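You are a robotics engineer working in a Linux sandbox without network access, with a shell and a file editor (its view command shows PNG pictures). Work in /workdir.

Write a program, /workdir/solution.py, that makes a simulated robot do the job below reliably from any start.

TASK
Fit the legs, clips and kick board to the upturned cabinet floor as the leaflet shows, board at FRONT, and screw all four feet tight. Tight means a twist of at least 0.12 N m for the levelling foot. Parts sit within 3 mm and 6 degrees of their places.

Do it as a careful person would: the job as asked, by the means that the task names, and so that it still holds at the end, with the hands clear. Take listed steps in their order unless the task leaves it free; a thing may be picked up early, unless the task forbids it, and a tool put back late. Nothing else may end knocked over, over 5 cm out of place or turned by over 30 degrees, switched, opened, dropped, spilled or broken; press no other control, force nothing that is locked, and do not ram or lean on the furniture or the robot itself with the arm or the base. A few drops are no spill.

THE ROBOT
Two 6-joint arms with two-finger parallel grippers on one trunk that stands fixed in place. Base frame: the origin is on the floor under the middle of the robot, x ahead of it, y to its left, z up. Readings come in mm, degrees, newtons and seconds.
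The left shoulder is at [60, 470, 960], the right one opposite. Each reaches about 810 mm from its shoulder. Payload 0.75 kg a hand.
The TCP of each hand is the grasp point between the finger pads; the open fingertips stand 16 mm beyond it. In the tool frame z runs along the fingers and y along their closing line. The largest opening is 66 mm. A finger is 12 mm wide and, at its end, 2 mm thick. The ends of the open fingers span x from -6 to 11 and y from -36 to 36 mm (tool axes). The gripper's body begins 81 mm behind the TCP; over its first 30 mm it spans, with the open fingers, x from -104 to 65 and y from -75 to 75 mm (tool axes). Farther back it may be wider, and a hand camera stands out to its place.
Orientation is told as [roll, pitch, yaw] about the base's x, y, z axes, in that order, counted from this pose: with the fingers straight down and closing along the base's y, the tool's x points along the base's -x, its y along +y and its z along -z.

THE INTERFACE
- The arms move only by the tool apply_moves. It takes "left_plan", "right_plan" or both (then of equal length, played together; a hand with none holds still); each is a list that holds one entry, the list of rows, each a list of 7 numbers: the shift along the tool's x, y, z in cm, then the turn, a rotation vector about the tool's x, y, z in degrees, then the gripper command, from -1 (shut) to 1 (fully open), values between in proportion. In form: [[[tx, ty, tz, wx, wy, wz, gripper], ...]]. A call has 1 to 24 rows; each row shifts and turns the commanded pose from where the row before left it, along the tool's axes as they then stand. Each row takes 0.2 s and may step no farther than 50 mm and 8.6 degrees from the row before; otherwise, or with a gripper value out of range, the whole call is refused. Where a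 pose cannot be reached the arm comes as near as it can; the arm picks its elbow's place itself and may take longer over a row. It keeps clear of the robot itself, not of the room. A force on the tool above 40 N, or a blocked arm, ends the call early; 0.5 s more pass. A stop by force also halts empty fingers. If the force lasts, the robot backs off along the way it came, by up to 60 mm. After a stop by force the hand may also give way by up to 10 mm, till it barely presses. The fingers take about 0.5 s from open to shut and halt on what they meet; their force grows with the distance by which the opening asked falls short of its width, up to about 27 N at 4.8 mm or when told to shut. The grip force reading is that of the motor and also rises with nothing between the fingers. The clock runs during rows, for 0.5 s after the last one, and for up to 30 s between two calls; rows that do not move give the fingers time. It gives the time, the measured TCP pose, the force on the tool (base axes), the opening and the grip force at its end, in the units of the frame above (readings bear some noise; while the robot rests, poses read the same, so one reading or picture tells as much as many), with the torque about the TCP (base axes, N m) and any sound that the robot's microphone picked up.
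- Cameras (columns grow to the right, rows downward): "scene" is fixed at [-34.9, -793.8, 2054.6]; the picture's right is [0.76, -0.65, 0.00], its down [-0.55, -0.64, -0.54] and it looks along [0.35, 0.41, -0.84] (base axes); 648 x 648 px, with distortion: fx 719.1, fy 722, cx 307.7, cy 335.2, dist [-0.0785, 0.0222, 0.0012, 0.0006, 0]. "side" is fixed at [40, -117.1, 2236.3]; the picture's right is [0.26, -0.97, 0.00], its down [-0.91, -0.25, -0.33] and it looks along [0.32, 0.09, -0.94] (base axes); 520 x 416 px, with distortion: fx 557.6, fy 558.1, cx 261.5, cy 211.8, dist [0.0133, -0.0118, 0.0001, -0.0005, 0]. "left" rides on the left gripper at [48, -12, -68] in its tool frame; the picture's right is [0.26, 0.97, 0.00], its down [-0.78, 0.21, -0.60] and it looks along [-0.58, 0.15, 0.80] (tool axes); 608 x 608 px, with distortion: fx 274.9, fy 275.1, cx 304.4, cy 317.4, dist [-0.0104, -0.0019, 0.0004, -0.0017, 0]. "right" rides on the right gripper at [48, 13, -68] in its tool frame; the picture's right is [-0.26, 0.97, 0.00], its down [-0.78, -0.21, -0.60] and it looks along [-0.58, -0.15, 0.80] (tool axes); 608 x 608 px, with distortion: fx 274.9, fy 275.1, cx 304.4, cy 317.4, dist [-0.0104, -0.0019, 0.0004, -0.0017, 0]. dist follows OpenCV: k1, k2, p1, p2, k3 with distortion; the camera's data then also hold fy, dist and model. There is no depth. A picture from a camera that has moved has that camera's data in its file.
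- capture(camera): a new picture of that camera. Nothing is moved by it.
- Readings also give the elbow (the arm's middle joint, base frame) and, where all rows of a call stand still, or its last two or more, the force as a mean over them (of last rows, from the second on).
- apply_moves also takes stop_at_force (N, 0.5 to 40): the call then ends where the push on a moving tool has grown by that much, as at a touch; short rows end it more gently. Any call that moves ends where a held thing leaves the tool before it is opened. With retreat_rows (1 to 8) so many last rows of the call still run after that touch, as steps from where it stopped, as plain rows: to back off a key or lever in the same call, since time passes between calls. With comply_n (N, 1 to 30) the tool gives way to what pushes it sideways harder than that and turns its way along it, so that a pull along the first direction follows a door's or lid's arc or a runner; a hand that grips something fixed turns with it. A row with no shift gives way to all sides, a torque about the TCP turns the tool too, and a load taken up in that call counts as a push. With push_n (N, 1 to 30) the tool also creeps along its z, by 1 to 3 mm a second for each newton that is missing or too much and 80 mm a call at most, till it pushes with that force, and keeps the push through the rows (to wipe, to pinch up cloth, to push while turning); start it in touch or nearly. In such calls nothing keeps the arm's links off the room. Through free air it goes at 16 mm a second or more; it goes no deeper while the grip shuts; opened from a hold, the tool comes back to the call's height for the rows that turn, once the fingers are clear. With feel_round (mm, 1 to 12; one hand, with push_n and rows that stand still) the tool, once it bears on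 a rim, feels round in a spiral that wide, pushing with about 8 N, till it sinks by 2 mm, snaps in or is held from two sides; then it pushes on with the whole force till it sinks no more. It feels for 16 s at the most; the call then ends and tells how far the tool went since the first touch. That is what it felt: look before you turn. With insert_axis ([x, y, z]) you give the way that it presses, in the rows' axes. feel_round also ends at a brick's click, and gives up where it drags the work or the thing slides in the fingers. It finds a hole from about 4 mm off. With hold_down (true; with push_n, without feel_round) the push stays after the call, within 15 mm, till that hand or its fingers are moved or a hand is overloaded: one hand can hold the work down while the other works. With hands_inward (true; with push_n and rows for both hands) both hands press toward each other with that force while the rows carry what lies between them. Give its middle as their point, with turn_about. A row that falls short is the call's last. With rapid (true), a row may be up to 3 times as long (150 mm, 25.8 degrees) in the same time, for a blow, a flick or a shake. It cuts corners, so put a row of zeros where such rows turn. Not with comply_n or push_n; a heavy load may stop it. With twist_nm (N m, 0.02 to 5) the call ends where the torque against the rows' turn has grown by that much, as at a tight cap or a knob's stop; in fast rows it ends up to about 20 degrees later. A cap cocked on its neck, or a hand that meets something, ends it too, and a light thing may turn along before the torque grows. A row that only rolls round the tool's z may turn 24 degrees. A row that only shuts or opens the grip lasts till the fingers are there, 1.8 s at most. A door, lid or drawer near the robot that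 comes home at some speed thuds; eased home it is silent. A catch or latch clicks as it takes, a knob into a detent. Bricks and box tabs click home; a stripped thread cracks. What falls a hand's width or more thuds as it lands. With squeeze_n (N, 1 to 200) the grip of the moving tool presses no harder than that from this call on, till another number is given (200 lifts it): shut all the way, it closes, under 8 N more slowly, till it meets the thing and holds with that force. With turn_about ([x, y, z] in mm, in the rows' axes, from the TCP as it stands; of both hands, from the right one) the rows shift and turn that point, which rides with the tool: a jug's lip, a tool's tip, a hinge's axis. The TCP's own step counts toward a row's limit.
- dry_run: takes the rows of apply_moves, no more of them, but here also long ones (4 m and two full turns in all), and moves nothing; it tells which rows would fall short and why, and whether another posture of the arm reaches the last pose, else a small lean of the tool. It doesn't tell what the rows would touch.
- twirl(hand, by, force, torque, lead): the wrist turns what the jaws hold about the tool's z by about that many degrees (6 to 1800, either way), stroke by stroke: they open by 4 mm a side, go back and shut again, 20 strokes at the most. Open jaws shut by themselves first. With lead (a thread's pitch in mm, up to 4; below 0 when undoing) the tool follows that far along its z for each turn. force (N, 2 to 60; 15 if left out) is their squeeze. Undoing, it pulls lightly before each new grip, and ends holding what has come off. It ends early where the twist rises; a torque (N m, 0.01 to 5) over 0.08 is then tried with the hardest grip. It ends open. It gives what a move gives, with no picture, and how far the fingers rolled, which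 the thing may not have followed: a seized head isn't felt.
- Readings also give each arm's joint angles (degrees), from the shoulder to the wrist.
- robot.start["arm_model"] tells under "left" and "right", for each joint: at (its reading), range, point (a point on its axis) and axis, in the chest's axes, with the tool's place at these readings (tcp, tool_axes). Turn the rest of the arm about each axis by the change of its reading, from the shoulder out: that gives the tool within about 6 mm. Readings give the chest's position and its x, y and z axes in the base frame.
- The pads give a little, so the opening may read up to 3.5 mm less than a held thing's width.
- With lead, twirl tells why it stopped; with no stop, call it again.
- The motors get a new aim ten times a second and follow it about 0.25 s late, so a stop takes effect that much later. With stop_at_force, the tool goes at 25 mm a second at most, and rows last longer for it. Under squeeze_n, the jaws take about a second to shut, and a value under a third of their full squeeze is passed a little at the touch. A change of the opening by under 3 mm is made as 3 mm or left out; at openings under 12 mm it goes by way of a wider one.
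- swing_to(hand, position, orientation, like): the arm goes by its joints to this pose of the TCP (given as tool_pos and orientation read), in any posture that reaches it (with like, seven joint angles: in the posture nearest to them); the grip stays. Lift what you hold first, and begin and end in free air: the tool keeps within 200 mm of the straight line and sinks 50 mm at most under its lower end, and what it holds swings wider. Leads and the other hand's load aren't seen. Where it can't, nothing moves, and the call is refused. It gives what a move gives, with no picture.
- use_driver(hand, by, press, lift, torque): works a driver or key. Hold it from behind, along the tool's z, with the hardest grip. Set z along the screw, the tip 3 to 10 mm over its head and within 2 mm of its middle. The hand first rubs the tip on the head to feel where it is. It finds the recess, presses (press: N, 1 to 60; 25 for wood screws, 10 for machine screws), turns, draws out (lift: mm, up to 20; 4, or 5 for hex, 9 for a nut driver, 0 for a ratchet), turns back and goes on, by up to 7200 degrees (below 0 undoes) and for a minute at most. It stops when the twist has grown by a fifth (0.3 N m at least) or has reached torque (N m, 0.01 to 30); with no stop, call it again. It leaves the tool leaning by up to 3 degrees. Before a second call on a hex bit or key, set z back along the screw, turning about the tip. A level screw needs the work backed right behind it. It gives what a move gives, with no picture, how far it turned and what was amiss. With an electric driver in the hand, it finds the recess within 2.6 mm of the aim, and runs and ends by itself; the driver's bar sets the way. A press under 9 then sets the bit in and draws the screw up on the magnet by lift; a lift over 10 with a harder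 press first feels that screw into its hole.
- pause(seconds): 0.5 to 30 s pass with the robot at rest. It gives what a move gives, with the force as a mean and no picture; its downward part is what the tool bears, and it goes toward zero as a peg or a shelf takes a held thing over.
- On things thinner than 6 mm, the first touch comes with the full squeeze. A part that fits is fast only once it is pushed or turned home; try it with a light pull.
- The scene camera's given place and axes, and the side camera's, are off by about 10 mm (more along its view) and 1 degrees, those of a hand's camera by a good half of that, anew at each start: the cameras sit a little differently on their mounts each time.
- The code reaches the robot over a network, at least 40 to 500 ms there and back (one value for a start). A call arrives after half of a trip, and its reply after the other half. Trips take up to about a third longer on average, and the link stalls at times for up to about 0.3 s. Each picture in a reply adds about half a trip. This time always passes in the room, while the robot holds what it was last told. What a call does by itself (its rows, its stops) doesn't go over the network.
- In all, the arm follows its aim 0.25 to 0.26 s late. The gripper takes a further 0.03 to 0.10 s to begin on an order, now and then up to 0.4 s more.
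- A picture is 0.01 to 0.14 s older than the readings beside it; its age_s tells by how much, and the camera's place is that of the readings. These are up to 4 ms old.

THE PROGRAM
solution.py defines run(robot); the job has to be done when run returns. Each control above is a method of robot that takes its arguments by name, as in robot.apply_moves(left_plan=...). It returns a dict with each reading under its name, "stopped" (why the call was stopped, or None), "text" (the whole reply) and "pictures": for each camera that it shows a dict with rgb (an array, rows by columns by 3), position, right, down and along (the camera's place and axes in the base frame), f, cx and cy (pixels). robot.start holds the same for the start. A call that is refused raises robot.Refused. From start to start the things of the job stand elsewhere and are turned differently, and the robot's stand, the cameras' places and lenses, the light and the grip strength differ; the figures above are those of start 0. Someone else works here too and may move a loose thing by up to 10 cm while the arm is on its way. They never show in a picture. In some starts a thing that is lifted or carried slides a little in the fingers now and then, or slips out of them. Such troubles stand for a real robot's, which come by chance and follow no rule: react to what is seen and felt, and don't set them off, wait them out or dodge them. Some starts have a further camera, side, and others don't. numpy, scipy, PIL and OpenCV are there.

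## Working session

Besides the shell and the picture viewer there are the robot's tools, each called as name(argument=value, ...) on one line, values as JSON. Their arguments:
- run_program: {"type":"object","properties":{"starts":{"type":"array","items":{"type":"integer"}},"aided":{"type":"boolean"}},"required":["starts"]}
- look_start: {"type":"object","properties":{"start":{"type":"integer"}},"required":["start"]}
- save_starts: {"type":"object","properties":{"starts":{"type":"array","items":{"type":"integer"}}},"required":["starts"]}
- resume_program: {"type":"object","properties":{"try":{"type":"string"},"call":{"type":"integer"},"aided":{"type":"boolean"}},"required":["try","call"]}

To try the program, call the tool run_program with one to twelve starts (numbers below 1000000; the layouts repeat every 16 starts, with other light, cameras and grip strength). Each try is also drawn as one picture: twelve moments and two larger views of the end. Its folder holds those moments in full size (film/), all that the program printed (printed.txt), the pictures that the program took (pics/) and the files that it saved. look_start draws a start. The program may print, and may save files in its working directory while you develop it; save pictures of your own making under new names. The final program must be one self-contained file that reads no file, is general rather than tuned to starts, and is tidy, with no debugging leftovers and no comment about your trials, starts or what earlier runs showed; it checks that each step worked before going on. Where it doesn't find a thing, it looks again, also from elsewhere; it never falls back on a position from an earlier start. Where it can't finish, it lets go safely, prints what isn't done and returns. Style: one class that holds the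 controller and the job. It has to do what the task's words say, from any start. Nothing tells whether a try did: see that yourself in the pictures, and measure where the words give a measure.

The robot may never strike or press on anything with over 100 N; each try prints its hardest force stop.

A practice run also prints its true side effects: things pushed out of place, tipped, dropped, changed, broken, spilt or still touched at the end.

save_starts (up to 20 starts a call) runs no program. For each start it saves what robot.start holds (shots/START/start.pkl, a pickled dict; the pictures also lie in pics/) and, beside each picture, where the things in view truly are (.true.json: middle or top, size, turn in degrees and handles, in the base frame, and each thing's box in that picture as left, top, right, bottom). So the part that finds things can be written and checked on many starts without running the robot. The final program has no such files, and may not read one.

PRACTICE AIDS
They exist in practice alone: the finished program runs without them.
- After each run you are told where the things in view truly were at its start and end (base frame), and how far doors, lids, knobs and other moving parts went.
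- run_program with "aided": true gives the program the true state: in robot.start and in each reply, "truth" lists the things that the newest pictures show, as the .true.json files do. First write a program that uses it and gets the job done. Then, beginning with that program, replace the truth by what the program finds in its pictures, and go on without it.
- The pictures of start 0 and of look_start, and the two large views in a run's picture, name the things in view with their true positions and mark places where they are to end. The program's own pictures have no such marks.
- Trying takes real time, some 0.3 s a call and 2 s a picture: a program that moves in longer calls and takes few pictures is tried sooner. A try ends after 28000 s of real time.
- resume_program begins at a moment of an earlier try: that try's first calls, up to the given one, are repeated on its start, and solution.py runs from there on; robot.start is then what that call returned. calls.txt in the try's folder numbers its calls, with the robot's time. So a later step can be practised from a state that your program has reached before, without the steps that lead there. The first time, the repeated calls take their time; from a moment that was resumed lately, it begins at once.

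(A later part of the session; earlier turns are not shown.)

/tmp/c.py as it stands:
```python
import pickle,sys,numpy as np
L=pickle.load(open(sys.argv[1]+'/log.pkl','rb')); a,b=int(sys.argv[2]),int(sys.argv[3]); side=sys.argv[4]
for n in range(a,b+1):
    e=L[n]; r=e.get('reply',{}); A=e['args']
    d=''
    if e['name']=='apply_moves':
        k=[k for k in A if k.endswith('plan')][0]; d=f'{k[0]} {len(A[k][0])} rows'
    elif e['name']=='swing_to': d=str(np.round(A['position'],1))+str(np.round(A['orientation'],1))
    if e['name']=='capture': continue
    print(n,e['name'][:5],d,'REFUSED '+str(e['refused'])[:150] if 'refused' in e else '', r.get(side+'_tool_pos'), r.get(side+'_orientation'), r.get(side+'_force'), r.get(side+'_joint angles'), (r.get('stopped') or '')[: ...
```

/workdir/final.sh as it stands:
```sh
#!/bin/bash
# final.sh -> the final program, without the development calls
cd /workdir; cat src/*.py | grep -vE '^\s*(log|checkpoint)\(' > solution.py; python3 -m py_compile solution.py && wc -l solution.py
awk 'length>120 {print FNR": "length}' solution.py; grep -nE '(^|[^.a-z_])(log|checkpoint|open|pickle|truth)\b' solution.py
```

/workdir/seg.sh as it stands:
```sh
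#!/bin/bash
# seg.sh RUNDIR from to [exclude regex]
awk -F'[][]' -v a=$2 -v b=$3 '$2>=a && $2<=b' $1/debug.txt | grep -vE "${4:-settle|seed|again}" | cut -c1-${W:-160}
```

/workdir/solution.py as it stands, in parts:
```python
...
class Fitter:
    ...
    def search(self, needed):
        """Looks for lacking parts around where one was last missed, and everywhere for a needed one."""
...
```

```bash
cd /workdir && cat src/50_motion*; W=170 ./seg.sh runs/037_start1033 238 250; W=170 ./seg.sh runs/037_start1034 380 402
```

```text
    # ------------------------------------------------------------ moving

    def note(self, arm, reply):
        self.reading = reply
        self.moved_to(arm, self.read_pose(arm.side))

    def width(self, arm):
        return self.reading[arm.side + '_width']

    def slack(self, arm, q, sense=0, push=0):
        """By how much the joints' aims must lead them: against sag, friction and a push down."""
        lever = levers(arm.shoulder, q, 120)
        lead = SAG * lever + (FRICTION + FRICTION_BY_LOAD * np.abs(lever)) * sense
        weight = PARTS[arm.held.kind].weight if arm.held else 0
        return lead + (push - weight) * levers(arm.shoulder, q) / STIFFNESS

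    def command_for(self, arm, aim):
        T = forward(arm.shoulder, aim)
        return pose(T[:3, 3] + arm.trim[:3], twist(arm.trim)[:3, :3] @ T[:3, :3])

    def take_over(self, arm, push=0):
        """Makes the commanded pose known by commanding the pose that the arm has."""
        T = self.command_for(arm, arm.q + self.slack(arm, arm.q, push=push))
        angles = Rotation.from_matrix(T[:3, :3] @ FINGERS_DOWN).as_euler('xyz', degrees=True)
        arm.command = T
        try:
            self.note(arm, self.robot.swing_to(hand=arm.side, position=T[:3, 3].tolist(),
                                               orientation=angles.tolist()))
        except self.robot.Refused:
            arm.command = self.read_pose(arm.side)

    def send(self, arm, steps, halts=0, **options):
        """Commands pairs of joint aims (None: as before) and finger opening; tells why, if the robot
        broke off. A stretched arm goes slowly, and goes on if its own friction reads as a force."""
        rows, owners, arm.parked = [], [], False
        for owner, (aim, opening) in enumerate(steps):
            start, goal = arm.command, arm.command if aim is None else self.command_for(arm, aim)
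            step, pace = untwist(inv(start) @ goal), 49 if aim is None else np.interp(aim[2], (38, 62), (12, 49))
            count = int(max(np.linalg.norm(step[:3]) / pace, np.linalg.norm(step[3:]) / 8.5)) + 1
            for k in range(1, count + 1):
                T = between(start, goal, k / count)
                row = untwist(inv(arm.command) @ T) / (10, 10, 10, 1, 1, 1)
                rows.append(row.tolist() + [float(2 * opening / FULL_OPENING - 1)])
                owners.append(owner)
                arm.command, arm.opening = T, opening
        for k in range(0, len(rows), 24):
            self.note(arm, self.robot.apply_moves(**{arm.side + '_plan': [rows[k:k + 24]]}, **options))
            stopped = self.reading['stopped'] or ''
            why = stopped or next((key for key in self.reading if 'out of reach' in key), '')
            if why:
                self.take_over(arm, 4 if 'torque grew' in stopped else 0)
            self.check_grip(arm)
            row = re.search(r'row (\d+)', stopped)
            if row and halts < 20 and ('left the tool' in stopped or 'force' in stopped and arm.q[2] < 58):
                return self.send(arm, steps[owners[max(k + int(row[1]) - 2, 0)]:], halts + 1, **options)
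            if stopped and 'torque grew' not in stopped:
                raise Setback(stopped.split(';')[0])
            if why:
                return why
        return ''

    def check_grip(self, arm):
        thing = arm.held
        if thing and self.width(arm) < PARTS[thing.kind].widths[0]:
            arm.held, thing.doubt = None, 1
            self.forget(thing)
            raise Setback(f'a {thing.kind} slipped out of the fingers')

    def aims(self, arm, path, push=0):
        """Aims that lead the joints along a path, and the way that each joint went last."""
        aims, start, sense = [], arm.q, np.zeros(6)
        for q in path:
            going = np.abs(q - start) > 0.04
            sense, start = np.where(going, np.sign(q - start), sense), np.where(going, q, start)
            aims.append(q + self.slack(arm, q, sense, push))
        return aims, sense

    def follow(self, arm, path, opening=None, repeats=2):
        """Moves along joint positions and rests at the last; the fingers open first. If the hand
        ends far too low, the robot's commanded pose may not be the one that is known here."""
        opening = arm.opening if opening is None else opening
        aims = [arm.q + self.slack(arm, arm.q)] * 3 * (opening > arm.opening) + self.aims(arm, path)[0]
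        aims += [None, path[-1] + self.slack(arm, path[-1])]
        self.send(arm, [(aim, opening) for aim in aims])
        if repeats and self.miss(arm, self.true_tool(arm, path[-1]))[1] < -12:
            log('!! too low', self.miss(arm, self.true_tool(arm, path[-1]))[1])
            self.take_over(arm)
            self.follow(arm, path[-1:], opening, repeats - 1)

    def bear_on(self, arm, path, push, **options):
        """Moves along joint positions with a push down and keeps a little of it at the end, where a
        joint that sprang back would lift what the fingers hold."""
        aims, sense = self.aims(arm, path, push)
        lowering = sense * (sense * levers(arm.shoulder, path[-1]) > 0)
        aims += [None, path[-1] + self.slack(arm, path[-1], lowering, 1)]
        return self.send(arm, [(aim, arm.opening) for aim in aims], **options)

    def line(self, arm, start, goal, step=30):
        """Joint positions along a straight move of the tool."""
        move = untwist(inv(start) @ goal)
        count = int(max(np.linalg.norm(move[:3]) / step, np.linalg.norm(move[3:]) / 6)) + 1
        return [self.joints_for(arm, between(start, goal, k / count)) for k in range(1, count + 1)]

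    def arc(self, arm, start, goal):
        """Joint positions along a move in which all joints turn evenly."""
        poses = [forward(arm.shoulder, q) for q in np.linspace(start, goal, 9)]
        steps = np.array([untwist(inv(A) @ B) for A, B in zip(poses, poses[1:])])
        longest = 8 * np.linalg.norm(steps.reshape(-1, 2, 3), axis=2).max(0)
        count = int(max(*longest / (40, 7), np.abs(goal - start).max() / 12)) + 1
        return list(np.linspace(start, goal, count + 1)[1:])

    def relax(self, arm):
        """Takes the push off whatever the hand touches."""
        self.send(arm, [(arm.q + self.slack(arm, arm.q), arm.opening), (None, arm.opening)])

    def set_fingers(self, arm, opening, rows=3, **options):
        self.send(arm, [(None, opening)] * rows, **options)

    def check_reach(self, arm, T):
        if np.linalg.norm(self.true_tool(arm, self.joints_for(arm, T))[:3, 3] - T[:3, 3]) > 3:
            raise Setback('the hand cannot reach the place')

    def shift(self, arm, T, step=30):
        self.follow(arm, self.line(arm, self.pose_of(arm), T, step))

    def miss(self, arm, T):
        """How far the tool is from a pose: sideways, upward and in angle."""
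        now = self.pose_of(arm)
        return (np.linalg.norm(now[:2, 3] - T[:2, 3]), now[2, 3] - T[2, 3],
                np.linalg.norm(untwist(inv(now) @ T)[3:]))

    def dip(self, arm, start, T):
        """Joint positions that come down to a pose in the same way each time."""
        outward = unit((T[:3, 3] - arm.shoulder) * (1, 1, 0))
        above = pose(2.5 * np.cross((0, 0, 1), outward) + (0, 0, 7)) @ T
        there = self.line(arm, start, above, 10)
        return there + there[-1:] + self.line(arm, above, T, 4)

    def trim(self, arm, T):
        """Shifts the arm's commands by half of what the tool still lacks to a pose."""
        now = self.pose_of(arm)
        lack = np.r_[T[:3, 3] - now[:3, 3], untwist(T @ inv(now))[3:]]
        limit = np.array([6, 6, 6, 1.5, 1.5, 1.5])
        arm.trim = np.clip(arm.trim + 0.5 * np.clip(lack, -limit / 2, limit / 2), -limit, limit)

    def settle(self, arm, T, sideways=0.8, upward=2.0, angle=1.0):
        """Brings the soft joints truly to a pose: the same dip misses it alike each time."""
        self.check_reach(arm, T)
        for k, ease in enumerate((1, 1, 1, 1, 1.5, 2, 2.5, 3, 3.5)):
            if k > 1:
                self.trim(arm, T)
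            if k:
                self.follow(arm, self.dip(arm, self.pose_of(arm), T))
            log('   settle', np.array(self.miss(arm, T)), arm.trim)
            if (np.abs(self.miss(arm, T)) < np.multiply((sideways, upward, angle), ease)).all():
                return
        raise Setback('the hand is held up')

    def guide(self, arm, T):
        """Brings the tool nearer to a pose without lifting it."""
        for _ in range(4):
            self.shift(arm, T, 4)
            if self.miss(arm, T)[0] < 1:
                return
            self.trim(arm, T)

    def sink(self, arm, T, up=(0, 0, 1)):
        """Goes down to a pose in stages, so that anything in the way is met gently."""
        height = self.miss(arm, T)[1]
        for left in np.linspace(height, 0, int(abs(height) / 24) + 2)[1:]:
            self.shift(arm, raised(T, left, up), 10)
            if self.miss(arm, T)[1] > left + 6:
                self.shift(arm, raised(T, left, up), 10)
            if self.miss(arm, T)[1] > left + 6:
                raise Setback('something is in the way of the hand')

    def rise(self, arm, height):
        self.shift(arm, raised(self.pose_of(arm), height), 10)

    def press(self, arm, T, force):
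        """Sinks to a pose and pushes there with about this force; gives the height that is left."""
        path = self.line(arm, self.pose_of(arm), T, 4)
        aims, sense = self.aims(arm, path)
        pushes = np.linspace(0, force, int(force / 3) + 2)[1:].tolist() + [force] * 2
        aims += [path[-1] + self.slack(arm, path[-1], sense, push) for push in pushes]
        self.send(arm, [(aim, arm.opening) for aim in aims])
        log('   pressed', np.array(self.miss(arm, T)), self.reading[arm.side + '_force'])
        return self.miss(arm, T)[1]
[239]    width 15.6 33.1
[241]   look 241 left 0.5s pa0:1.00/78 bo1H:0.85/26 re2:0.96/48
[241]        in hand [  29.29   -0.02   72.85 -116.43 -116.42   20.47]
[241]    like 1.52
[241] CHECKPOINT held_front_board call 241 time 574.5
[242] !! stopped: stopped in row 24 (left hand): the force on the tool passed its limit at 40 N (the readings are from after the stop); the commanded pose is now the meas
[243] !! stopped: stopped (left hand): the force on the tool passed its limit at 40 N (the readings are from after the stop); the commanded pose is now the measured one
[244] !! too low -32.99
[246] !! stopped: stopped in row 5 (left hand): the force on the tool passed its limit at 40 N (the readings are from after the stop); the commanded pose is now the measu
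[249]   look 249 left 1.2s pa0:0.98/132 bo1H:0.79/33 le7:0.94/86
[249]        in hand [  29.15   -0.11   72.88 -116.47 -116.42   20.33]
[250] !! stopped: stopped in row 3 (left hand): the force on the tool passed its limit at 40 N (the readings are from after the stop); the commanded pose is now the measu
[381]   look 381 right 0.3s pa0:0.75/20 fo1:0.92/62 fo7:0.69/103 fo12:0.75/40
[381]       true lL z22 t0 lR z22 t0 cL z42 t0 cR z42 t0 bL z18 t0 | board [array([-0.6,  0.2, -0. ,  0. ,  0. , -0.2])]
[383]    width 50.2 32.8
[385]   look 385 right 1.2s pa0:0.92/25 fo7H:0.83/64 fo12:0.72/61
[385]        in hand [  21.22    0.48   25.21   52.07 -135.84  -16.94]
[385]       true lL z22 t0 lR z22 t0 cL z42 t0 cR z42 t0 bL z18 t0 | board [array([-0.6,  0.2, -0. ,  0. ,  0. , -0.2])]
[385]    like 6.21
[385] CHECKPOINT held_rear_right_foot call 385 time 945.5
[387] !! too low -12.37
[390]   look 390 right 1.2s pa0:0.95/154 fo1:0.80/59 fo7H:0.59/74 le8:0.90/49 le10:0.96/47 fo11:0.76/51 fo12:0.50/28
[390]        in hand [  21.37    0.52   25.09   51.38 -136.22  -16.93]
[390]       true lL z22 t0 lR z22 t0 cL z42 t0 cR z42 t0 bL z18 t0 | board [array([-0.6,  0.2, -0. ,  0. ,  0. , -0.2])]
[392]   look 392 right 1.1s pa0:0.93/151 fo1:0.78/60 fo7H:0.63/73 le8:0.88/49 le10:0.98/48 fo11:0.64/42 fo12:0.44/27
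[392]        in hand [  21.44    0.5    25.03   51.01 -136.4   -17.05]
[392]       true lL z22 t0 lR z22 t0 cL z42 t0 cR z42 t0 bL z18 t0 | board [array([-0.6,  0.2, -0. ,  0. ,  0. , -0.2])]
[397] !! too low -13.23
[401]    pressed [ 1.84 13.66  1.2 ] [-4.4, -1.4, -3.7]
[402]    pressed [0.58 1.72 0.41] [-5.5, -2.7, 11.5]
```

```bash
cd /workdir && python3 /tmp/c.py runs/037_start1033 238 248 right; python3 /tmp/c.py runs/037_start1033 238 248 left;  python3 /tmp/c.py runs/037_start1034 383 400 right; python3 /tmp/c.py runs/037_start1034 383 400 left
```

```text
238 apply l 6 rows  [265.8, -450.1, 1039.1] [-0.5, -1.5, -0.8] [0.7, 0.6, 0.4] [6.2, -29.9, 0.0, 122.0, -0.7, 86.5, 6.9]  ["left joints allow a turn about the tool's z of"]
239 apply l 3 rows  [265.7, -450.1, 1039.1] [-0.5, -1.5, -0.8] [-0.2, 0.3, 0.0] [6.2, -29.9, 0.0, 122.0, -0.7, 86.5, 6.9]  ["left joints allow a turn about the tool's z of"]
240 apply l 4 rows  [265.7, -450.2, 1039.1] [-0.5, -1.5, -0.8] [-0.2, -0.8, -0.1] [6.2, -29.9, 0.0, 122.0, -0.7, 86.5, 6.9]  ["left joints allow a turn about the tool's z of"]
242 apply l 24 rows  [265.7, -450.1, 1039.1] [-0.5, -1.5, -0.8] [0.1, -0.3, -0.1] [6.2, -29.9, 0.0, 122.0, -0.7, 86.5, 6.9] stopped in row 24 (left hand): ["left joints allow a turn about the tool's z of"]
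243 swing [452.8 -35.3 970.3][  4.  -21.8 -83.1]  [265.7, -450.1, 1039.1] [-0.5, -1.5, -0.8] [0.5, 0.1, 0.6] [6.2, -29.9, 0.0, 122.0, -0.7, 86.5, 6.9] stopped (left hand): the force []
244 apply l 5 rows  [265.7, -450.1, 1039.1] [-0.5, -1.5, -0.8] [0.3, -0.3, -0.4] [6.2, -29.9, 0.0, 122.0, -0.7, 86.5, 6.9]  ["left joints allow a turn about the tool's z of"]
245 swing [450.9 -33.1 940.2][  2.6 -19.7 -82.3]  [265.7, -450.1, 1039.1] [-0.5, -1.5, -0.8] [0.0, 0.6, 1.1] [6.2, -29.9, 0.0, 122.0, -0.7, 86.5, 6.9]  []
246 apply l 8 rows  [265.7, -450.1, 1039.1] [-0.5, -1.5, -0.8] [0.0, -0.3, -0.4] [6.2, -29.9, 0.0, 122.0, -0.7, 86.5, 6.9] stopped in row 5 (left hand):  ["left joints allow a turn about the tool's z of"]
247 swing [451.4 -33.4 953. ][  3.2 -20.8 -82.4]  [265.7, -450.1, 1039.1] [-0.5, -1.5, -0.8] [-0.5, 0.6, -0.3] [6.2, -29.9, 0.0, 122.0, -0.7, 86.5, 6.9]  []
248 apply l 7 rows  [265.7, -450.2, 1039.1] [-0.5, -1.5, -0.8] [-0.1, 0.1, -0.2] [6.2, -29.9, 0.0, 122.0, -0.7, 86.5, 6.9]  ["left joints allow a turn about the tool's z of"]
238 apply l 6 rows  [417.5, 247.8, 824.4] [1.2, -17.7, -113.7] [-1.3, 1.2, -1.2] [23.6, 25.2, 0.0, 104.4, 22.8, 51.5, -104.5]  ["left joints allow a turn about the tool's z of"]
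239 apply l 3 rows  [417.5, 247.4, 824.5] [1.3, -17.8, -113.9] [2.2, -1.8, 0.1] [23.6, 25.2, 0.0, 104.4, 23.0, 51.4, -104.8]  ["left joints allow a turn about the tool's z of"]
240 apply l 4 rows  [416.4, 247.7, 832.5] [1.0, -17.8, -114.0] [2.4, -2.1, -6.2] [23.6, 24.3, 0.0, 104.1, 22.5, 52.9, -104.2]  ["left joints allow a turn about the tool's z of"]
242 apply l 24 rows  [451.8, -33.8, 942.3] [2.4, -19.4, -82.5] [1.9, -3.4, 1.2] [49.5, 56.1, 0.0, 23.8, 8.5, 82.5, -32.5] stopped in row 24 (left hand): ["left joints allow a turn about the tool's z of"]
243 swing [452.8 -35.3 970.3][  4.  -21.8 -83.1]  [449.1, -30.3, 910.1] [0.8, -17.3, -81.7] [3.1, -4.9, -0.3] [49.5, 56.3, 0.0, 29.2, 8.5, 79.5, -32.6] stopped (left hand): the force []
244 apply l 5 rows  [449.0, -30.6, 912.5] [1.0, -17.3, -81.8] [-19.1, 23.3, -9.2] [49.5, 56.2, 0.0, 28.8, 8.4, 79.8, -32.5]  ["left joints allow a turn about the tool's z of"]
245 swing [450.9 -33.1 940.2][  2.6 -19.7 -82.3]  [449.4, -30.9, 919.0] [1.2, -17.6, -82.0] [-19.4, 22.9, -9.1] [49.5, 56.2, 0.0, 27.8, 8.4, 80.6, -32.5]  []
246 apply l 8 rows  [449.9, -31.3, 925.2] [1.6, -18.4, -81.9] [2.8, -2.9, 2.8] [49.5, 55.3, 0.0, 28.5, 8.5, 80.0, -32.5] stopped in row 5 (left hand):  ["left joints allow a turn about the tool's z of"]
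247 swing [451.4 -33.4 953. ][  3.2 -20.8 -82.4]  [449.6, -31.2, 920.2] [1.5, -18.0, -81.9] [19.4, -23.5, 1.9] [49.5, 55.4, 0.0, 29.1, 8.4, 79.5, -32.5]  []
248 apply l 7 rows  [449.8, -33.7, 943.1] [2.4, -19.7, -82.4] [-13.1, 15.1, -11.7] [49.7, 54.5, 0.0, 26.8, 8.5, 80.8, -32.4]  ["left joints allow a turn about the tool's z of"]
383 apply r 3 rows  [666.3, -245.0, 788.8] [1.3, -40.0, 39.3] [6.3, 0.5, 0.8] [15.4, 51.9, 0.0, 69.6, 38.6, 26.8, -54.4]  ["right joints allow a turn about the tool's z of"]
384 apply r 4 rows  [666.1, -244.6, 800.6] [1.3, -40.0, 39.5] [0.3, 0.0, -3.3] [15.4, 50.6, 0.0, 69.5, 37.1, 28.0, -52.8]  ["right joints allow a turn about the tool's z of"]
386 apply r 24 rows  [634.9, -60.1, 904.8] [1.9, -34.7, 36.2] [-12.2, -8.3, -3.7] [34.7, 62.5, 0.0, 23.1, 3.2, 59.9, -2.9]  ["right joints allow a turn about the tool's z of"]
387 apply r 1 rows  [634.0, -60.8, 897.2] [1.9, -34.2, 36.2] [25.1, 16.5, -0.7] [34.7, 62.5, 0.0, 24.4, 3.2, 59.1, -2.9]  ["right joints allow a turn about the tool's z of"]
388 swing [636.3 -59.2 923.7][  1.8 -36.6  36.2]  [633.5, -61.2, 892.9] [2.0, -33.9, 36.1] [20.3, 13.3, -0.6] [34.7, 62.3, 0.0, 25.3, 3.2, 58.6, -2.9]  []
389 apply r 6 rows  [633.5, -59.5, 907.9] [2.3, -35.0, 36.3] [17.5, 12.2, 0.9] [34.7, 61.3, 0.0, 25.0, 3.8, 58.9, -3.3]  ["right joints allow a turn about the tool's z of"]
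391 apply r 7 rows  [637.3, -59.3, 904.8] [1.9, -35.3, 35.8] [-2.1, -2.1, 0.2] [34.7, 63.2, 0.0, 21.9, 2.9, 59.8, -2.4]  ["right joints allow a turn about the tool's z of"]
393 apply r 11 rows  [636.1, -58.6, 887.5] [2.7, -34.2, 34.9] [-8.2, -6.5, -4.6] [34.8, 64.4, 0.0, 22.4, 3.2, 59.1, -1.8]  ["right joints allow a turn about the tool's z of"]
394 apply r 12 rows  [636.1, -59.1, 895.2] [2.4, -35.1, 35.3] [2.0, 2.9, -1.9] [34.7, 62.3, 0.0, 25.5, 3.3, 57.3, -2.3]  ["right joints allow a turn about the tool's z of"]
395 apply r 8 rows  [636.0, -59.5, 889.1] [2.3, -34.4, 35.4] [-10.0, -6.3, -4.8] [34.7, 63.5, 0.0, 24.1, 3.2, 58.2, -2.3]  ["right joints allow a turn about the tool's z of"]
396 apply r 12 rows  [637.7, -58.3, 902.7] [2.3, -35.7, 35.3] [5.1, 2.7, 0.8] [34.8, 62.6, 0.0, 23.6, 3.1, 58.2, -2.2]  ["right joints allow a turn about the tool's z of"]
397 apply r 11 rows  [635.9, -59.3, 880.6] [2.4, -33.9, 35.1] [3.3, 3.2, -6.3] [34.7, 64.3, 0.0, 23.8, 3.1, 58.1, -2.0]  ["right joints allow a turn about the tool's z of"]
398 swing [639.1 -57.9 908.1][  2.3 -36.4  35. ]  [635.4, -59.6, 877.8] [2.5, -33.7, 35.0] [18.7, 13.0, -0.5] [34.7, 64.3, 0.0, 24.3, 3.2, 57.8, -2.0]  []
399 apply r 6 rows  [635.8, -59.8, 887.7] [2.4, -34.4, 35.1] [-7.5, -4.8, -4.1] [34.7, 62.9, 0.0, 25.4, 3.1, 57.4, -2.0]  ["right joints allow a turn about the tool's z of"]
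400 apply r 12 rows  [636.5, -58.7, 894.6] [2.3, -34.9, 35.1] [-11.0, -8.1, -4.6] [34.8, 63.0, 0.0, 24.1, 2.9, 58.0, -1.8]  ["right joints allow a turn about the tool's z of"]
383 apply r 3 rows  [256.4, 454.5, 1039.2] [1.3, 0.9, -0.7] [3.1, -0.9, 1.7] [5.7, -30.2, 0.0, 122.1, -1.2, 89.1, 5.0]  ["right joints allow a turn about the tool's z of"]
384 apply r 4 rows  [256.3, 454.5, 1039.1] [1.3, 0.9, -0.7] [2.9, -0.4, 1.5] [5.7, -30.2, 0.0, 122.2, -1.2, 89.1, 5.0]  ["right joints allow a turn about the tool's z of"]
386 apply r 24 rows  [256.1, 454.5, 1039.1] [1.3, 0.9, -0.7] [3.1, -0.3, 0.2] [5.7, -30.2, 0.0, 122.2, -1.2, 89.1, 5.0]  ["right joints allow a turn about the tool's z of"]
387 apply r 1 rows  [256.1, 454.5, 1039.1] [1.3, 0.9, -0.7] [2.6, -1.2, 0.5] [5.7, -30.2, 0.0, 122.2, -1.2, 89.1, 5.0]  ["right joints allow a turn about the tool's z of"]
388 swing [636.3 -59.2 923.7][  1.8 -36.6  36.2]  [256.0, 454.6, 1039.1] [1.3, 0.9, -0.7] [1.3, -0.6, 0.2] [5.7, -30.2, 0.0, 122.2, -1.2, 89.1, 5.0]  []
389 apply r 6 rows  [256.0, 454.6, 1039.1] [1.3, 0.9, -0.6] [2.6, -0.5, -0.4] [5.7, -30.2, 0.0, 122.2, -1.2, 89.1, 5.0]  ["right joints allow a turn about the tool's z of"]
391 apply r 7 rows  [255.9, 454.6, 1039.2] [1.3, 0.9, -0.6] [1.9, -1.0, 0.4] [5.7, -30.3, 0.0, 122.2, -1.2, 89.1, 5.0]  ["right joints allow a turn about the tool's z of"]
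393 apply r 11 rows  [255.9, 454.6, 1039.2] [1.3, 0.9, -0.6] [2.1, -0.5, -0.2] [5.7, -30.3, 0.0, 122.2, -1.2, 89.1, 5.0]  ["right joints allow a turn about the tool's z of"]
394 apply r 12 rows  [255.6, 454.6, 1039.4] [1.3, 0.9, -0.6] [1.6, 0.2, 0.0] [5.7, -30.3, 0.0, 122.2, -1.2, 89.1, 5.0]  ["right joints allow a turn about the tool's z of"]
395 apply r 8 rows  [255.6, 454.6, 1039.5] [1.3, 0.9, -0.6] [1.2, 0.2, 0.1] [5.7, -30.3, 0.0, 122.2, -1.2, 89.1, 5.0]  ["right joints allow a turn about the tool's z of"]
396 apply r 12 rows  [255.6, 454.6, 1039.5] [1.3, 0.9, -0.6] [1.5, -0.2, 0.2] [5.7, -30.3, 0.0, 122.2, -1.2, 89.1, 5.0]  ["right joints allow a turn about the tool's z of"]
397 apply r 11 rows  [255.6, 454.6, 1039.5] [1.3, 0.9, -0.6] [1.2, -0.4, -0.7] [5.7, -30.3, 0.0, 122.2, -1.2, 89.1, 5.0]  ["right joints allow a turn about the tool's z of"]
398 swing [639.1 -57.9 908.1][  2.3 -36.4  35. ]  [255.6, 454.6, 1039.5] [1.3, 0.9, -0.6] [1.2, -0.1, -0.4] [5.7, -30.3, 0.0, 122.2, -1.2, 89.1, 5.0]  []
399 apply r 6 rows  [255.6, 454.6, 1039.6] [1.3, 0.9, -0.6] [1.1, 0.0, 0.2] [5.7, -30.3, 0.0, 122.2, -1.2, 89.1, 5.0]  ["right joints allow a turn about the tool's z of"]
400 apply r 12 rows  [255.5, 454.6, 1039.6] [1.2, 0.9, -0.6] [0.9, 0.1, 0.5] [5.7, -30.3, 0.0, 122.2, -1.2, 89.1, 5.0]  ["right joints allow a turn about the tool's z of"]
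```

```bash
cd /workdir; ./final.sh; sed -n 1,460p solution.py
```

```text
2134 solution.py
358:    """Points that far outside the three-cornered window in the pad of each open finger."""
649:    """The hand camera's true pose on the tool, from the open fingers in its views.
1119:        """Moves along joint positions and rests at the last; the fingers open first. If the hand
"""Fits legs, clips, kick board and levelling feet to an upturned cabinet floor.

The hand cameras match outlines of the parts to their pictures. One Kalman filter holds the
poses of all parts together with the errors of both arms, so every move is aimed by what was
last seen. Lengths are in mm and angles in degrees; a pose is a 4 x 4 matrix.
"""
import re
from contextlib import suppress
from functools import partial
from types import SimpleNamespace as Record

import cv2
import numpy as np
from scipy.spatial.transform import Rotation


# ---------------------------------------------------------------- poses

def pose(position=(0, 0, 0), axes=None):
    T = np.eye(4)
    T[:3, 3] = position
    if axes is not None:
        T[:3, :3] = axes
    return T


def inv(T):
    return pose(-T[:3, :3].T @ T[:3, 3], T[:3, :3].T)


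def apply(T, points):
    return np.asarray(points, float) @ T[:3, :3].T + T[:3, 3]


def twist(v):
    """The pose for a shift and a rotation vector."""
    return pose(v[:3], Rotation.from_rotvec(v[3:], degrees=True).as_matrix())


def untwist(T):
    return np.r_[T[:3, 3], Rotation.from_matrix(T[:3, :3]).as_rotvec(degrees=True)]


def adjoint(T):
    """Carries a small twist from the frame with pose T over to the frame that T is given in."""
    R = T[:3, :3]
    return np.block([[R, np.radians(np.cross(T[:3, 3], R.T).T)], [0 * R, R]])


def unit(v):
    return v / (np.linalg.norm(v, axis=-1, keepdims=True) + 1e-12)


def rot_y(angle):
    c, s = np.cos(np.radians(angle)), np.sin(np.radians(angle))
    return np.array([[c, 0, s], [0, 1, 0], [-s, 0, c]])


def rot_z(angle):
    c, s = np.cos(np.radians(angle)), np.sin(np.radians(angle))
    return np.array([[c, -s, 0], [s, c, 0], [0, 0, 1]])


def upright(position, yaw=0.0):
    return pose(position, rot_z(yaw))


def raised(T, height, up=(0, 0, 1)):
    return pose(np.multiply(up, height)) @ T


def yaw_of(T):
    return np.degrees(np.arctan2(T[1, 0] - T[0, 1], T[0, 0] + T[1, 1]))


def stands(T):
    return T[2, 2] > 0.85


def on_end(T):
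    return abs(T[2, 2]) > 0.85


def slant(T):
    """The way up along a thing that stands or leans, for each mm of height."""
    return T[:3, 2] / T[2, 2] if stands(T) else (0, 0, 1)


def wrapped(angle, period=360.0):
    return (angle + period / 2) % period - period / 2


def between(A, B, share):
    step = untwist(inv(A) @ B)
    return A @ twist(step * share)


def facing(position, target):
    """A pose whose z points at the target."""
    z = unit(target - position)
    x = unit(np.cross((0.01, 1, 0), z))
    return pose(position, np.c_[x, np.cross(z, x), z])


FINGERS_DOWN = np.diag([-1.0, 1.0, -1.0])


def hand_pose(position, heading, tilt):
    """Fingers that point down, tilted forward toward the heading, and close on a level line."""
    return pose(position, rot_z(heading) @ rot_y(-tilt) @ FINGERS_DOWN)


# ---------------------------------------------------------------- arm kinematics
# Joints: base, shoulder, elbow, forearm roll, wrist pitch, wrist roll.

UPPER_ARM, ELBOW_OFFSET, FOREARM, HAND = 305.85, 11.227, 300.0, 199.7
REACH = 602.0

# The range that is used of each joint, and over how many degrees the cost of nearing its ends falls off.
JOINT_LOW = np.array([-120, -60, 30, -125, 6, -168])
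JOINT_HIGH = np.array([120, 68, 165, 125, 120, 168])
JOINT_EASE = np.array([5, 2.5, 10, 5, 5, 5])

# The joints are soft: degrees by which they sag and stick (in part for each metre of lever on
# which the hand's weight acts), and the N m that a degree of lead gives.
SAG = np.array([0, -2.9, -0.7, 0, -2.0, 0])
FRICTION = np.array([0.1, 0.35, 0.25, 0.14, 0.14, 0.14])
FRICTION_BY_LOAD = np.array([0, 1.85, 0, 0, 0, 0])
STIFFNESS = np.array([2.7, 2.7, 2.7, 1.0, 1.0, 1.0])


def links(shoulder, q):
    """The tool's pose, and a point and the axis of each joint."""
    upper = rot_z(q[0]) @ rot_y(q[1])
    fore = upper @ rot_y(q[2])
    rolled = fore @ rot_z(q[3])
    tool = rolled @ rot_y(q[4]) @ rot_z(q[5])
    elbow = shoulder + UPPER_ARM * (upper @ rot_y(ELBOW_OFFSET))[:, 2]
    wrist = elbow + FOREARM * fore[:, 2]
    points = np.array([shoulder, shoulder, elbow, wrist, wrist, wrist])
    axes = np.array([(0, 0, 1), upper[:, 1], upper[:, 1], fore[:, 2], rolled[:, 1], tool[:, 2]])
    return pose(wrist + HAND * tool[:, 2], tool), points, axes


def forward(shoulder, q):
    return links(shoulder, q)[0]


def inverse(shoulder, T, limit=605.0):
    """Joint angles for tool poses; beyond the limit the wrist is drawn toward the shoulder."""
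    x, y, z = (T[..., :3, 3] - HAND * T[..., :3, 2] - shoulder).T
    span = np.clip(np.sqrt(x * x + y * y + z * z), 50, limit)
    bend = np.arccos((span ** 2 - UPPER_ARM ** 2 - FOREARM ** 2) / (2 * UPPER_ARM * FOREARM))
    lean = (np.arctan2(np.hypot(x, y), z)
            - np.arctan2(FOREARM * np.sin(bend), UPPER_ARM + FOREARM * np.cos(bend)))
    base, offset = np.arctan2(y, x), np.radians(ELBOW_OFFSET)
    M = Rotation.from_euler('zy', -np.transpose([base, lean + bend])).as_matrix() @ T[..., :3, :3]
    return np.degrees([base, lean - offset, bend + offset, np.arctan2(M[..., 1, 2], M[..., 0, 2]),
                       np.arccos(M[..., 2, 2].clip(-1, 1)), np.arctan2(M[..., 2, 1], -M[..., 2, 0])]).T


def levers(shoulder, q, behind=0.0):
    """Torque on each joint (N m) of 1 N that pulls down at a point behind the TCP."""
    T, points, axes = links(shoulder, q)
    at = T[:3, 3] - behind * T[:3, 2]
    return (np.cross(at - points, (0, 0, -1)) * axes).sum(1) / 1000


# ---------------------------------------------------------------- shapes of the parts

# Each material has a colour for its sides and one for its top, which catches more light.
COLOURS = dict(black=((35, 35, 37), (45, 45, 47)), rim=((35, 35, 37), (85, 85, 87)),
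               panel=((90, 70, 42), (175, 140, 95)), table=((130, 155, 130), (130, 155, 130)),
               oak=((130, 88, 48), (130, 88, 48)), grey=((60, 62, 62), (125, 125, 130)),
               red=((90, 30, 25), (185, 70, 65)), steel=((70, 68, 62), (210, 210, 215)),
               blue=((50, 90, 170), (50, 90, 170)), other=((140, 140, 130), (140, 140, 130)),
               hollow=((20, 20, 20), (20, 20, 20)), vague=((1, 1, 1), (1, 1, 1)))
MATERIALS = list(COLOURS)
VAGUE = MATERIALS.index('vague')
GLARE = dict(black=(0, 0, 0.42), rim=(0, 0, 0.42), red=(0, 0, 0.42), oak=(0.3, 0.2, 0.12))
FACES = np.log(np.reshape(list(COLOURS.values()), (-1, 3)))


def contrast(a, b):
    """Weights of red, green and blue that answer to a step from face a to face b."""
    step = FACES[b] - FACES[a]
    light, hue = step.mean(), step - step.mean()
    weights = np.zeros(3)
    if abs(light) > 0.55:
        weights += np.sign(light) / 5
    if np.linalg.norm(hue) > 0.12 and a // 2 != b // 2:
        weights += unit(hue) * (1.0 if weights.any() else 1.5)
    return weights


CONTRAST = np.array([[contrast(a, b) for b in range(len(FACES))] for a in range(len(FACES))])


def box(material, x0, x1, y0, y1, z0, z1):
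    return Record(form='box', material=MATERIALS.index(material), lit=z1,
                  low=np.array([x0, y0, z0], float), high=np.array([x1, y1, z1], float))


def cylinder(material, x, y, radius, z0, z1, bore=0.0, shaded=False):
    return Record(form='cylinder', material=MATERIALS.index(material), lit=z1 + shaded,
                  centre=np.array([x, y], float), radius=radius, z0=z0, z1=z1, bore=bore)


def decal(material, corners, z):
    return Record(form='decal', material=MATERIALS.index(material),
                  corners=np.array(corners, float), z=z, lit=z)


# The panel's x points away from FRONT and its y to the left; z counts from the table.
TABLE_Z = 750.0
PANEL_TOP, SOCKET_FLOOR, SOCKET_TOP, CLIP_SEAT = 18.0, 22.0, 38.0, 42.0
SOCKETS = {('front', 'left'): (-58.0, 105.0), ('front', 'right'): (-58.0, -105.0),
           ('rear', 'left'): (88.0, 105.0), ('rear', 'right'): (88.0, -105.0)}
FOOT_HEIGHT, BOARD_HEIGHT, REST_HEIGHT = 36.0, 92.0, 8.0
FOOT_START, FOOT_END, PITCH = 92.0, 82.5, 3.0
EYE, PIN = 36.0, 17.75

SHAPES = {
    'table': [box('table', -2000, 2000, -2000, 2000, -40, 0)],
    'panel': [box('panel', -130, 130, -145, 145, 0, PANEL_TOP),
              decal('blue', [(-100, 0), (-78.3, -19.7), (-78.3, 19.7)], PANEL_TOP + 0.1)]
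    + [solid for x, y in SOCKETS.values() for solid in (
        cylinder('black', x, y, 30.8, PANEL_TOP, 21.6),
        box('rim', x - 18, x + 18, y - 18, y + 18, 21.6, SOCKET_TOP),
        decal('vague', np.add((x, y), [(-14, -14), (14, -14), (14, 14), (-14, 14)]), SOCKET_TOP + 0.1))],
    'leg': [box('black', -11.8, 11.8, -11.8, 11.8, 0.6, 16), cylinder('black', 0, 0, 21.9, 16, 20),
            cylinder('black', 0, 0, 15.85, 20, 59.7), cylinder('black', 0, 0, 12.75, 59.7, 85.6)],
    'clip': [cylinder('red', 0, 0, 20.2, 0, 14, 16.8), cylinder('red', -EYE, 0, 7.6, 0, 14, 3.8),
             box('red', -29.5, -18, -6, 6, 0, 14)],
    'foot': [cylinder('grey', 0, 0, 18.7, 0, 28), cylinder('grey', 0, 0, 25.85, 28, 34.5, shaded=True),
             cylinder('grey', 0, 0, 24.1, 34.5, FOOT_HEIGHT), cylinder('hollow', 0, 0, 13.7, -0.05, 0)],
    'board': [box('oak', -7.75, 7.75, -145, 145, 0, BOARD_HEIGHT)]
    + [solid for y in (-105, 105) for solid in (
        box('steel', 7.75, 9.25, y - 11.3, y + 11.3, 45.6, 64.2),
        box('steel', 7.75, 21.45, y - 8, y + 8, 38.7, 46.4),
        cylinder('steel', PIN, y, 2.7, 28.3, 38.7))],
    'rest': [box('panel', -32, 32, -75, 75, 0, REST_HEIGHT)]
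    + [box('panel', x - 4.15, x + 4.15, y - 13, y + 13, REST_HEIGHT, 25.4)
       for x in (-13.55, 13.55) for y in (-58, 58)],
    'leaflet': [box('other', 0, 100, -165, 270, 0, 300)],
}
LEAFLET = pose((147, 0, 0), rot_y(20))


def hit(solid, origin, rays):
    """How far along each ray it meets the solid."""
    with np.errstate(divide='ignore', invalid='ignore'):
        if solid.form == 'decal':
            t = (solid.z - origin[2]) / rays[:, 2]
            p = origin[:2] + t[:, None] * rays[:, :2]
            inside = t > 0
            for a, b in zip(solid.corners, np.roll(solid.corners, -1, 0)):
                inside &= (b[0] - a[0]) * (p[:, 1] - a[1]) > (b[1] - a[1]) * (p[:, 0] - a[0])
            return np.where(inside, t, np.inf)
        if solid.form == 'box':
            a, b = (solid.low - origin) / rays, (solid.high - origin) / rays
            enter, leave = np.minimum(a, b).max(1), np.maximum(a, b).min(1)
        else:
            offset = origin[:2] - solid.centre
            square, middle = (rays[:, :2] ** 2).sum(1), -rays[:, :2] @ offset

            def crossings(radius):
                half = np.sqrt(middle ** 2 - square * (offset @ offset - radius ** 2))
                return (middle - half) / square, (middle + half) / square

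            a, b = (solid.z0 - origin[2]) / rays[:, 2], (solid.z1 - origin[2]) / rays[:, 2]
            near, far = crossings(solid.radius)
            enter, leave = np.maximum(near, np.minimum(a, b)), np.minimum(far, np.maximum(a, b))
            if solid.bore:
                near, far = crossings(solid.bore)
                enter = np.where((near < enter) & (enter < far), far, enter)
        return np.where((enter < leave) & (enter > 0), enter, np.inf)


def edges(solid, eye):
    """Points along the solid's edges and outline, about evenly as the eye sees them, with their directions."""
    lines, points, directions = [], [], []
    if solid.form == 'box':
        for k in range(3):
            for first in (solid.low, solid.high):
                for second in (solid.low, solid.high):
                    a = solid.low.copy()
                    a[(k + 1) % 3], a[(k + 2) % 3] = first[(k + 1) % 3], second[(k + 2) % 3]
                    lines.append((a, a + np.eye(3)[k] * (solid.high - solid.low)))
    elif solid.form == 'decal':
        corners = np.c_[solid.corners, np.full(len(solid.corners), solid.z)]
        lines = list(zip(corners, np.roll(corners, -1, 0)))
    else:
        to_eye = eye[:2] - solid.centre
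        bearing = np.arctan2(to_eye[1], to_eye[0])
        for radius in filter(None, (solid.radius, solid.bore)):
            a = bearing + np.linspace(0, 2 * np.pi, int(10 + 2 * radius), endpoint=False)
            for z in (solid.z0, solid.z1):
                points.append(np.c_[solid.centre + radius * np.c_[np.cos(a), np.sin(a)], z + 0 * a])
                directions.append(np.c_[-np.sin(a), np.cos(a), 0 * a])
        half = np.arccos(min(1.0, solid.radius / (np.linalg.norm(to_eye) + 1e-9)))
        for a in (bearing + half, bearing - half):
            x, y = solid.centre + solid.radius * np.array([np.cos(a), np.sin(a)])
            lines.append((np.array([x, y, solid.z0]), np.array([x, y, solid.z1])))
    for a, b in lines:
        length = np.linalg.norm(b - a)
        n, way = int(np.clip(length / 2, 1, 24 + length / 7)), (b - a) / length
        nearest = (eye - a) @ way
        aside = np.linalg.norm(a + nearest * way - eye) + 40
        angles = np.linspace(*np.arctan2((-nearest, length - nearest), aside), 2 * n + 1)[1::2]
        points.append(a + way * (nearest + aside * np.tan(angles))[:, None])
        directions.append(np.tile(way, (n, 1)))
    return np.vstack(points), np.vstack(directions)


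def distance(solid, points):
    """Signed distance of points from a box or a cylinder."""
    if solid.form == 'box':
        out = np.maximum(solid.low - points, points - solid.high)
    else:
        out = np.c_[np.linalg.norm(points[:, :2] - solid.centre, axis=1) - solid.radius,
                    np.maximum(solid.z0 - points[:, 2], points[:, 2] - solid.z1)]
    return np.linalg.norm(np.maximum(out, 0), axis=1) + np.minimum(out.max(1), 0)


HULLS = {kind: np.vstack([edges(s, np.array([999.0, 0, 0]))[0][::5] for s in shape])
         for kind, shape in SHAPES.items()}
BOUNDS = {kind: box('other', *np.c_[hull.min(0), hull.max(0)].ravel()) for kind, hull in HULLS.items()}


def gaps(kind, T, points, far=40.0):
    """How far points are from a thing at pose T; farther ones count as that far."""
    local, out = apply(inv(T), points), np.full(len(points), far)
    near = ((local > BOUNDS[kind].low - far) & (local < BOUNDS[kind].high + far)).all(1)
    if near.any():
        out[near] = np.min([distance(s, local[near]) for s in SHAPES[kind] if s.form != 'decal'], 0)
    return np.minimum(out, far)


# A finger seen from its tip: the corners there, and how its far inner edge and its near outer
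# edge run back toward the palm (for the finger at +y, less half the opening).
TIP_FAR, TIP_NEAR = np.array([-0.5, 0, 16]), np.array([9.2, 2.1, 16])
EDGE_FAR, EDGE_NEAR = np.array([-0.359, 0.098, -1]), np.array([0.203, 0.426, -1])
FULL_OPENING = 66.0


def finger_edges(opening):
    """Points on the outline of both fingers, their directions and the way into the finger."""
    runs = ((TIP_FAR, EDGE_FAR, 45, 30, (3, 1, -2)), (TIP_NEAR, EDGE_NEAR, 28, 30, (-3, 0, -1)),
            (TIP_FAR, np.array([1.0, 0, 0]), 8.2, 8, (0, 0.3, -3)))
    rows = [np.array([start + (0, opening / 2, 0) + t * way, unit(way), inward]) * (1, side, 1)
            for side in (1, -1) for start, way, length, n, inward in runs
            for t in np.linspace(1.5, length, n)]
    return np.transpose(rows, (1, 0, 2))


def window_edges(outward):
    """Points that far outside the three-cornered window in the pad of each open finger."""
    return np.array([(3 + t * slope + outward * np.sign(slope), side * (34.8 + EDGE_FAR[1] * t), -2.5 - t)
                     for side in (1, -1) for slope, depths in ((-0.352, (6, 9, 12, 16, 20)), (0.207, (6, 9, 12)))
                     for t in depths])


def block(xs, ys, zs):
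    return np.array(np.meshgrid(xs, ys, zs), float).reshape(3, -1).T


# The rest of the hand: the fingers' rail, a housing on one side, the camera on the other, the wrist.
BODY = np.vstack([block((-31, 0, 33), np.linspace(-76, 76, 11), (-73, -98)),
                  block((-104, -80, -56), (-25, 0, 25), (-95, -135)),
                  block((42, 56, 70), (-26, -9, 9, 26), (-62, -78, -95)),
                  block((-36, 0, 36), (-36, -12, 12, 36), (-115, -140, -165, -190, -215, -240))])


def hand_points(opening):
    """Points on the hand's surface, but for the very tips of the fingers, in the tool's frame."""
    z = np.array([10, 3, -6, -16, -26, -36, -46, -56, -68])
    far, near, thick = (np.interp(-z, (-16, 46, 56, 68), values) for values in (
        (-1, -27, -26, -23), (10, 31, 29, 23), (3, 31, 31, 31)))
    return np.vstack([BODY] + [np.c_[x, side * (opening / 2 + y), z] for side in (1, -1)
                               for x in (far, (far + near) / 2, near) for y in (0 * z, thick / 2, thick)])


def hold(height, pad, tilts, cost=0.0, least=0):
    """Ways to bring a point of the pads to a part's axis, and the least tilt of the hand at which its
    camera sees the end of the part that is to go in."""
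    return [Record(pose=hand_pose((0, 0, height), 0, tilt) @ pose((-pad[0], 0, -pad[1])), cost=cost,
                   blind=tilt < least) for tilt in tilts]


def grips(turns, holds):
    """Tool poses on a part, by their turn about its axis and their hold."""
    return Record(poses=np.array([[upright((0, 0, 0), turn) @ way.pose for way in holds] for turn in turns]),
                  cost=np.array([way.cost for way in holds]), blind=np.array([way.blind for way in holds]))


def resting(tilt, radius, height, middle):
    """The pose of a round part that lies tilted on a rim, with its middle over the origin."""
    axes = rot_y(tilt)
    return pose((-axes[0, 2] * middle, 0, -axes[2] @ (radius, 0, height)), axes)


ALL_ROUND = range(0, 360, 10)
LEG_HOLDS = hold(47, (3, 0), range(20, 66, 5), least=35) + hold(76, (4, 6), range(20, 66, 5), 4, 45)
FOOT_HOLDS = hold(31, (3.5, 5), range(0, 66, 5)) + hold(32, (4.5, 11), range(0, 66, 5), 1.5)

# Of each part: its weight (N), the least and greatest width that the grip reads, the opening with
# which the fingers go round it, the tilt of the hand that suits it, how high above its grip the hand
# looks at it, the turn after which it looks the same, the turns in which it may be set aside, the
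# heights above its seat at which it may catch on the way in (each with a lead toward FRONT), the turn
# by which it is wiggled there, the push that seats it, how far above the seat it may be let go, how
# far it may seem to sit off (along x, y and z, in angle), and its grips.
PARTS = {
    'leg': Record(weight=0.4, widths=(18, 34), opening=50, tilt=40, hover=70, period=90, yaws=(0, 30, 60),
                  catches=[(16, 0)], wiggle=3.5, push=5, slack=9, limits=(3, 3, 3, 6),
                  grips=grips(ALL_ROUND, LEG_HOLDS)),
    'clip': Record(weight=0.1, widths=(35, 43), opening=58, tilt=15, hover=40, period=360, yaws=range(-60, 61, 30),
                   catches=[(66, 0), (40, 0)], wiggle=0, push=3, slack=12, limits=(2.8, 2.8, 2.5, 4.5),
                   grips=grips(np.r_[-50:51:10, 130:231:10], hold(10, (4.5, 10), range(0, 46, 5)))),
    'board': Record(weight=2.0, widths=(12, 19), opening=44, tilt=10, hover=50, period=360, yaws=range(-105, 16, 15),
                    catches=[(38, 4), (10, 0)], wiggle=0.6, push=4, slack=6, limits=(3.4, 1.6, 2.5, 4),
                    grips=grips((90, 270), hold(78, (3, 0), range(-10, 41, 5), least=-10))),
    'foot': Record(weight=0.4, widths=(33, 54), opening=66, tilt=20, hover=40, period=10, yaws=(0,),
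                   catches=[(16, 0)], wiggle=0, push=1, slack=10, limits=(4, 4, 6, 9),
                   grips=grips(ALL_ROUND, FOOT_HOLDS)),
}

# The poses in which a part that fell may lie (on its side first), and its grips then.
FALLEN = {
    'leg': Record(poses=[resting(98.5, 21.9, 20, 43)], grips=grips(ALL_ROUND, LEG_HOLDS + hold(
        45, (4, 8), np.outer((1, -1), (45, 50, 55, 60, 80, 100, 120)).ravel(), least=35))),
    'foot': Record(poses=[resting(75.7, 25.85, 28, 18), resting(180, 0, FOOT_HEIGHT, 18)], grips=grips(
        ALL_ROUND, FOOT_HOLDS + hold(31, (3.5, 5), (-55, -50, -45, -40, -35, 75, -75))
        + hold(9, (4.5, 9), np.outer((1, -1), (110, 120, 125, 130, 135, 180)).ravel()))),
}


def seat(kind, socket):
    """A part's pose on the panel when it has been put in its place."""
    if kind == 'board':
        return pose((SOCKETS['front', 'left'][0] - EYE - PIN, 0, PANEL_TOP))
    return pose((*SOCKETS[socket], dict(leg=SOCKET_FLOOR, clip=CLIP_SEAT, foot=FOOT_START)[kind]))


# A board that hangs by its pins tips outward, about a line through this point.
PIVOT = np.array([-7.75, 0, 26])


def tipped(angle):
    return seat('board', None) @ pose(PIVOT, rot_y(-angle)) @ pose(-PIVOT)


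CORNERS = [('rear', 'left'), ('rear', 'right'), ('front', 'left'), ('front', 'right')]
ORDER = ([('leg', corner) for corner in CORNERS] + [('clip', corner) for corner in CORNERS[:1:-1]]
         + [('board', ('front',))] + [('foot', corner) for corner in CORNERS])


# ---------------------------------------------------------------- pictures

def read_picture(picture):
```

```bash
cd /workdir && python3 - <<'EOF'
import ast,re,collections
s=open('solution.py').read(); t=ast.parse(s)
names=[]
for n in ast.walk(t):
    if isinstance(n,(ast.FunctionDef,ast.ClassDef)): names.append(n.name)
for n in t.body:
    if isinstance(n,ast.Assign):
        for x in ast.walk(n.targets[0]):
            if isinstance(x,ast.Name): names.append(x.id)
print('unused',[n for n in set(names) if len(re.findall(r'\b'+n+r'\b',s))<2])
print('classes',[n.name for n in t.body if isinstance(n,ast.ClassDef)])
for f in ast.walk(t):
    if isinstance(f,ast.FunctionDef):
        st={x.id for x in ast.walk(f) if isinstance(x,ast.Name) and isinstance(x.ctx,ast.Store)}
        ld={x.id for x in ast.walk(f) if isinstance(x,ast.Name) and isinstance(x.ctx,ast.Load)}
        ar={a.arg for a in f.args.args}
        u=(st|ar)-ld-{'_','self'}
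        if u: print(f.name,u)
print([l for l in s.split('\n') if re.search(r'start \d|trial|run \d|debug|earlier run|TODO',l)])
EOF
grep -n "print(" solution.py; md5sum solution.py; cp solution.py solution_038.py; rm -rf src_bak_038; cp -r src src_bak_038
```

```text
unused ['__init__']
classes ['Setback', 'Fitter']
room {'arm'}
[]
2114:                print(f'Setback with the {step.name}: {setback}.')
2121:            print(f'Gave up: {reason}.')
2130:        print(f'Not done: {", ".join(undone)}.' if undone else 'All parts are in place and all feet are tight.')
ff39eb24ab63cac7aebcf5d8a151c0e7  solution.py
```

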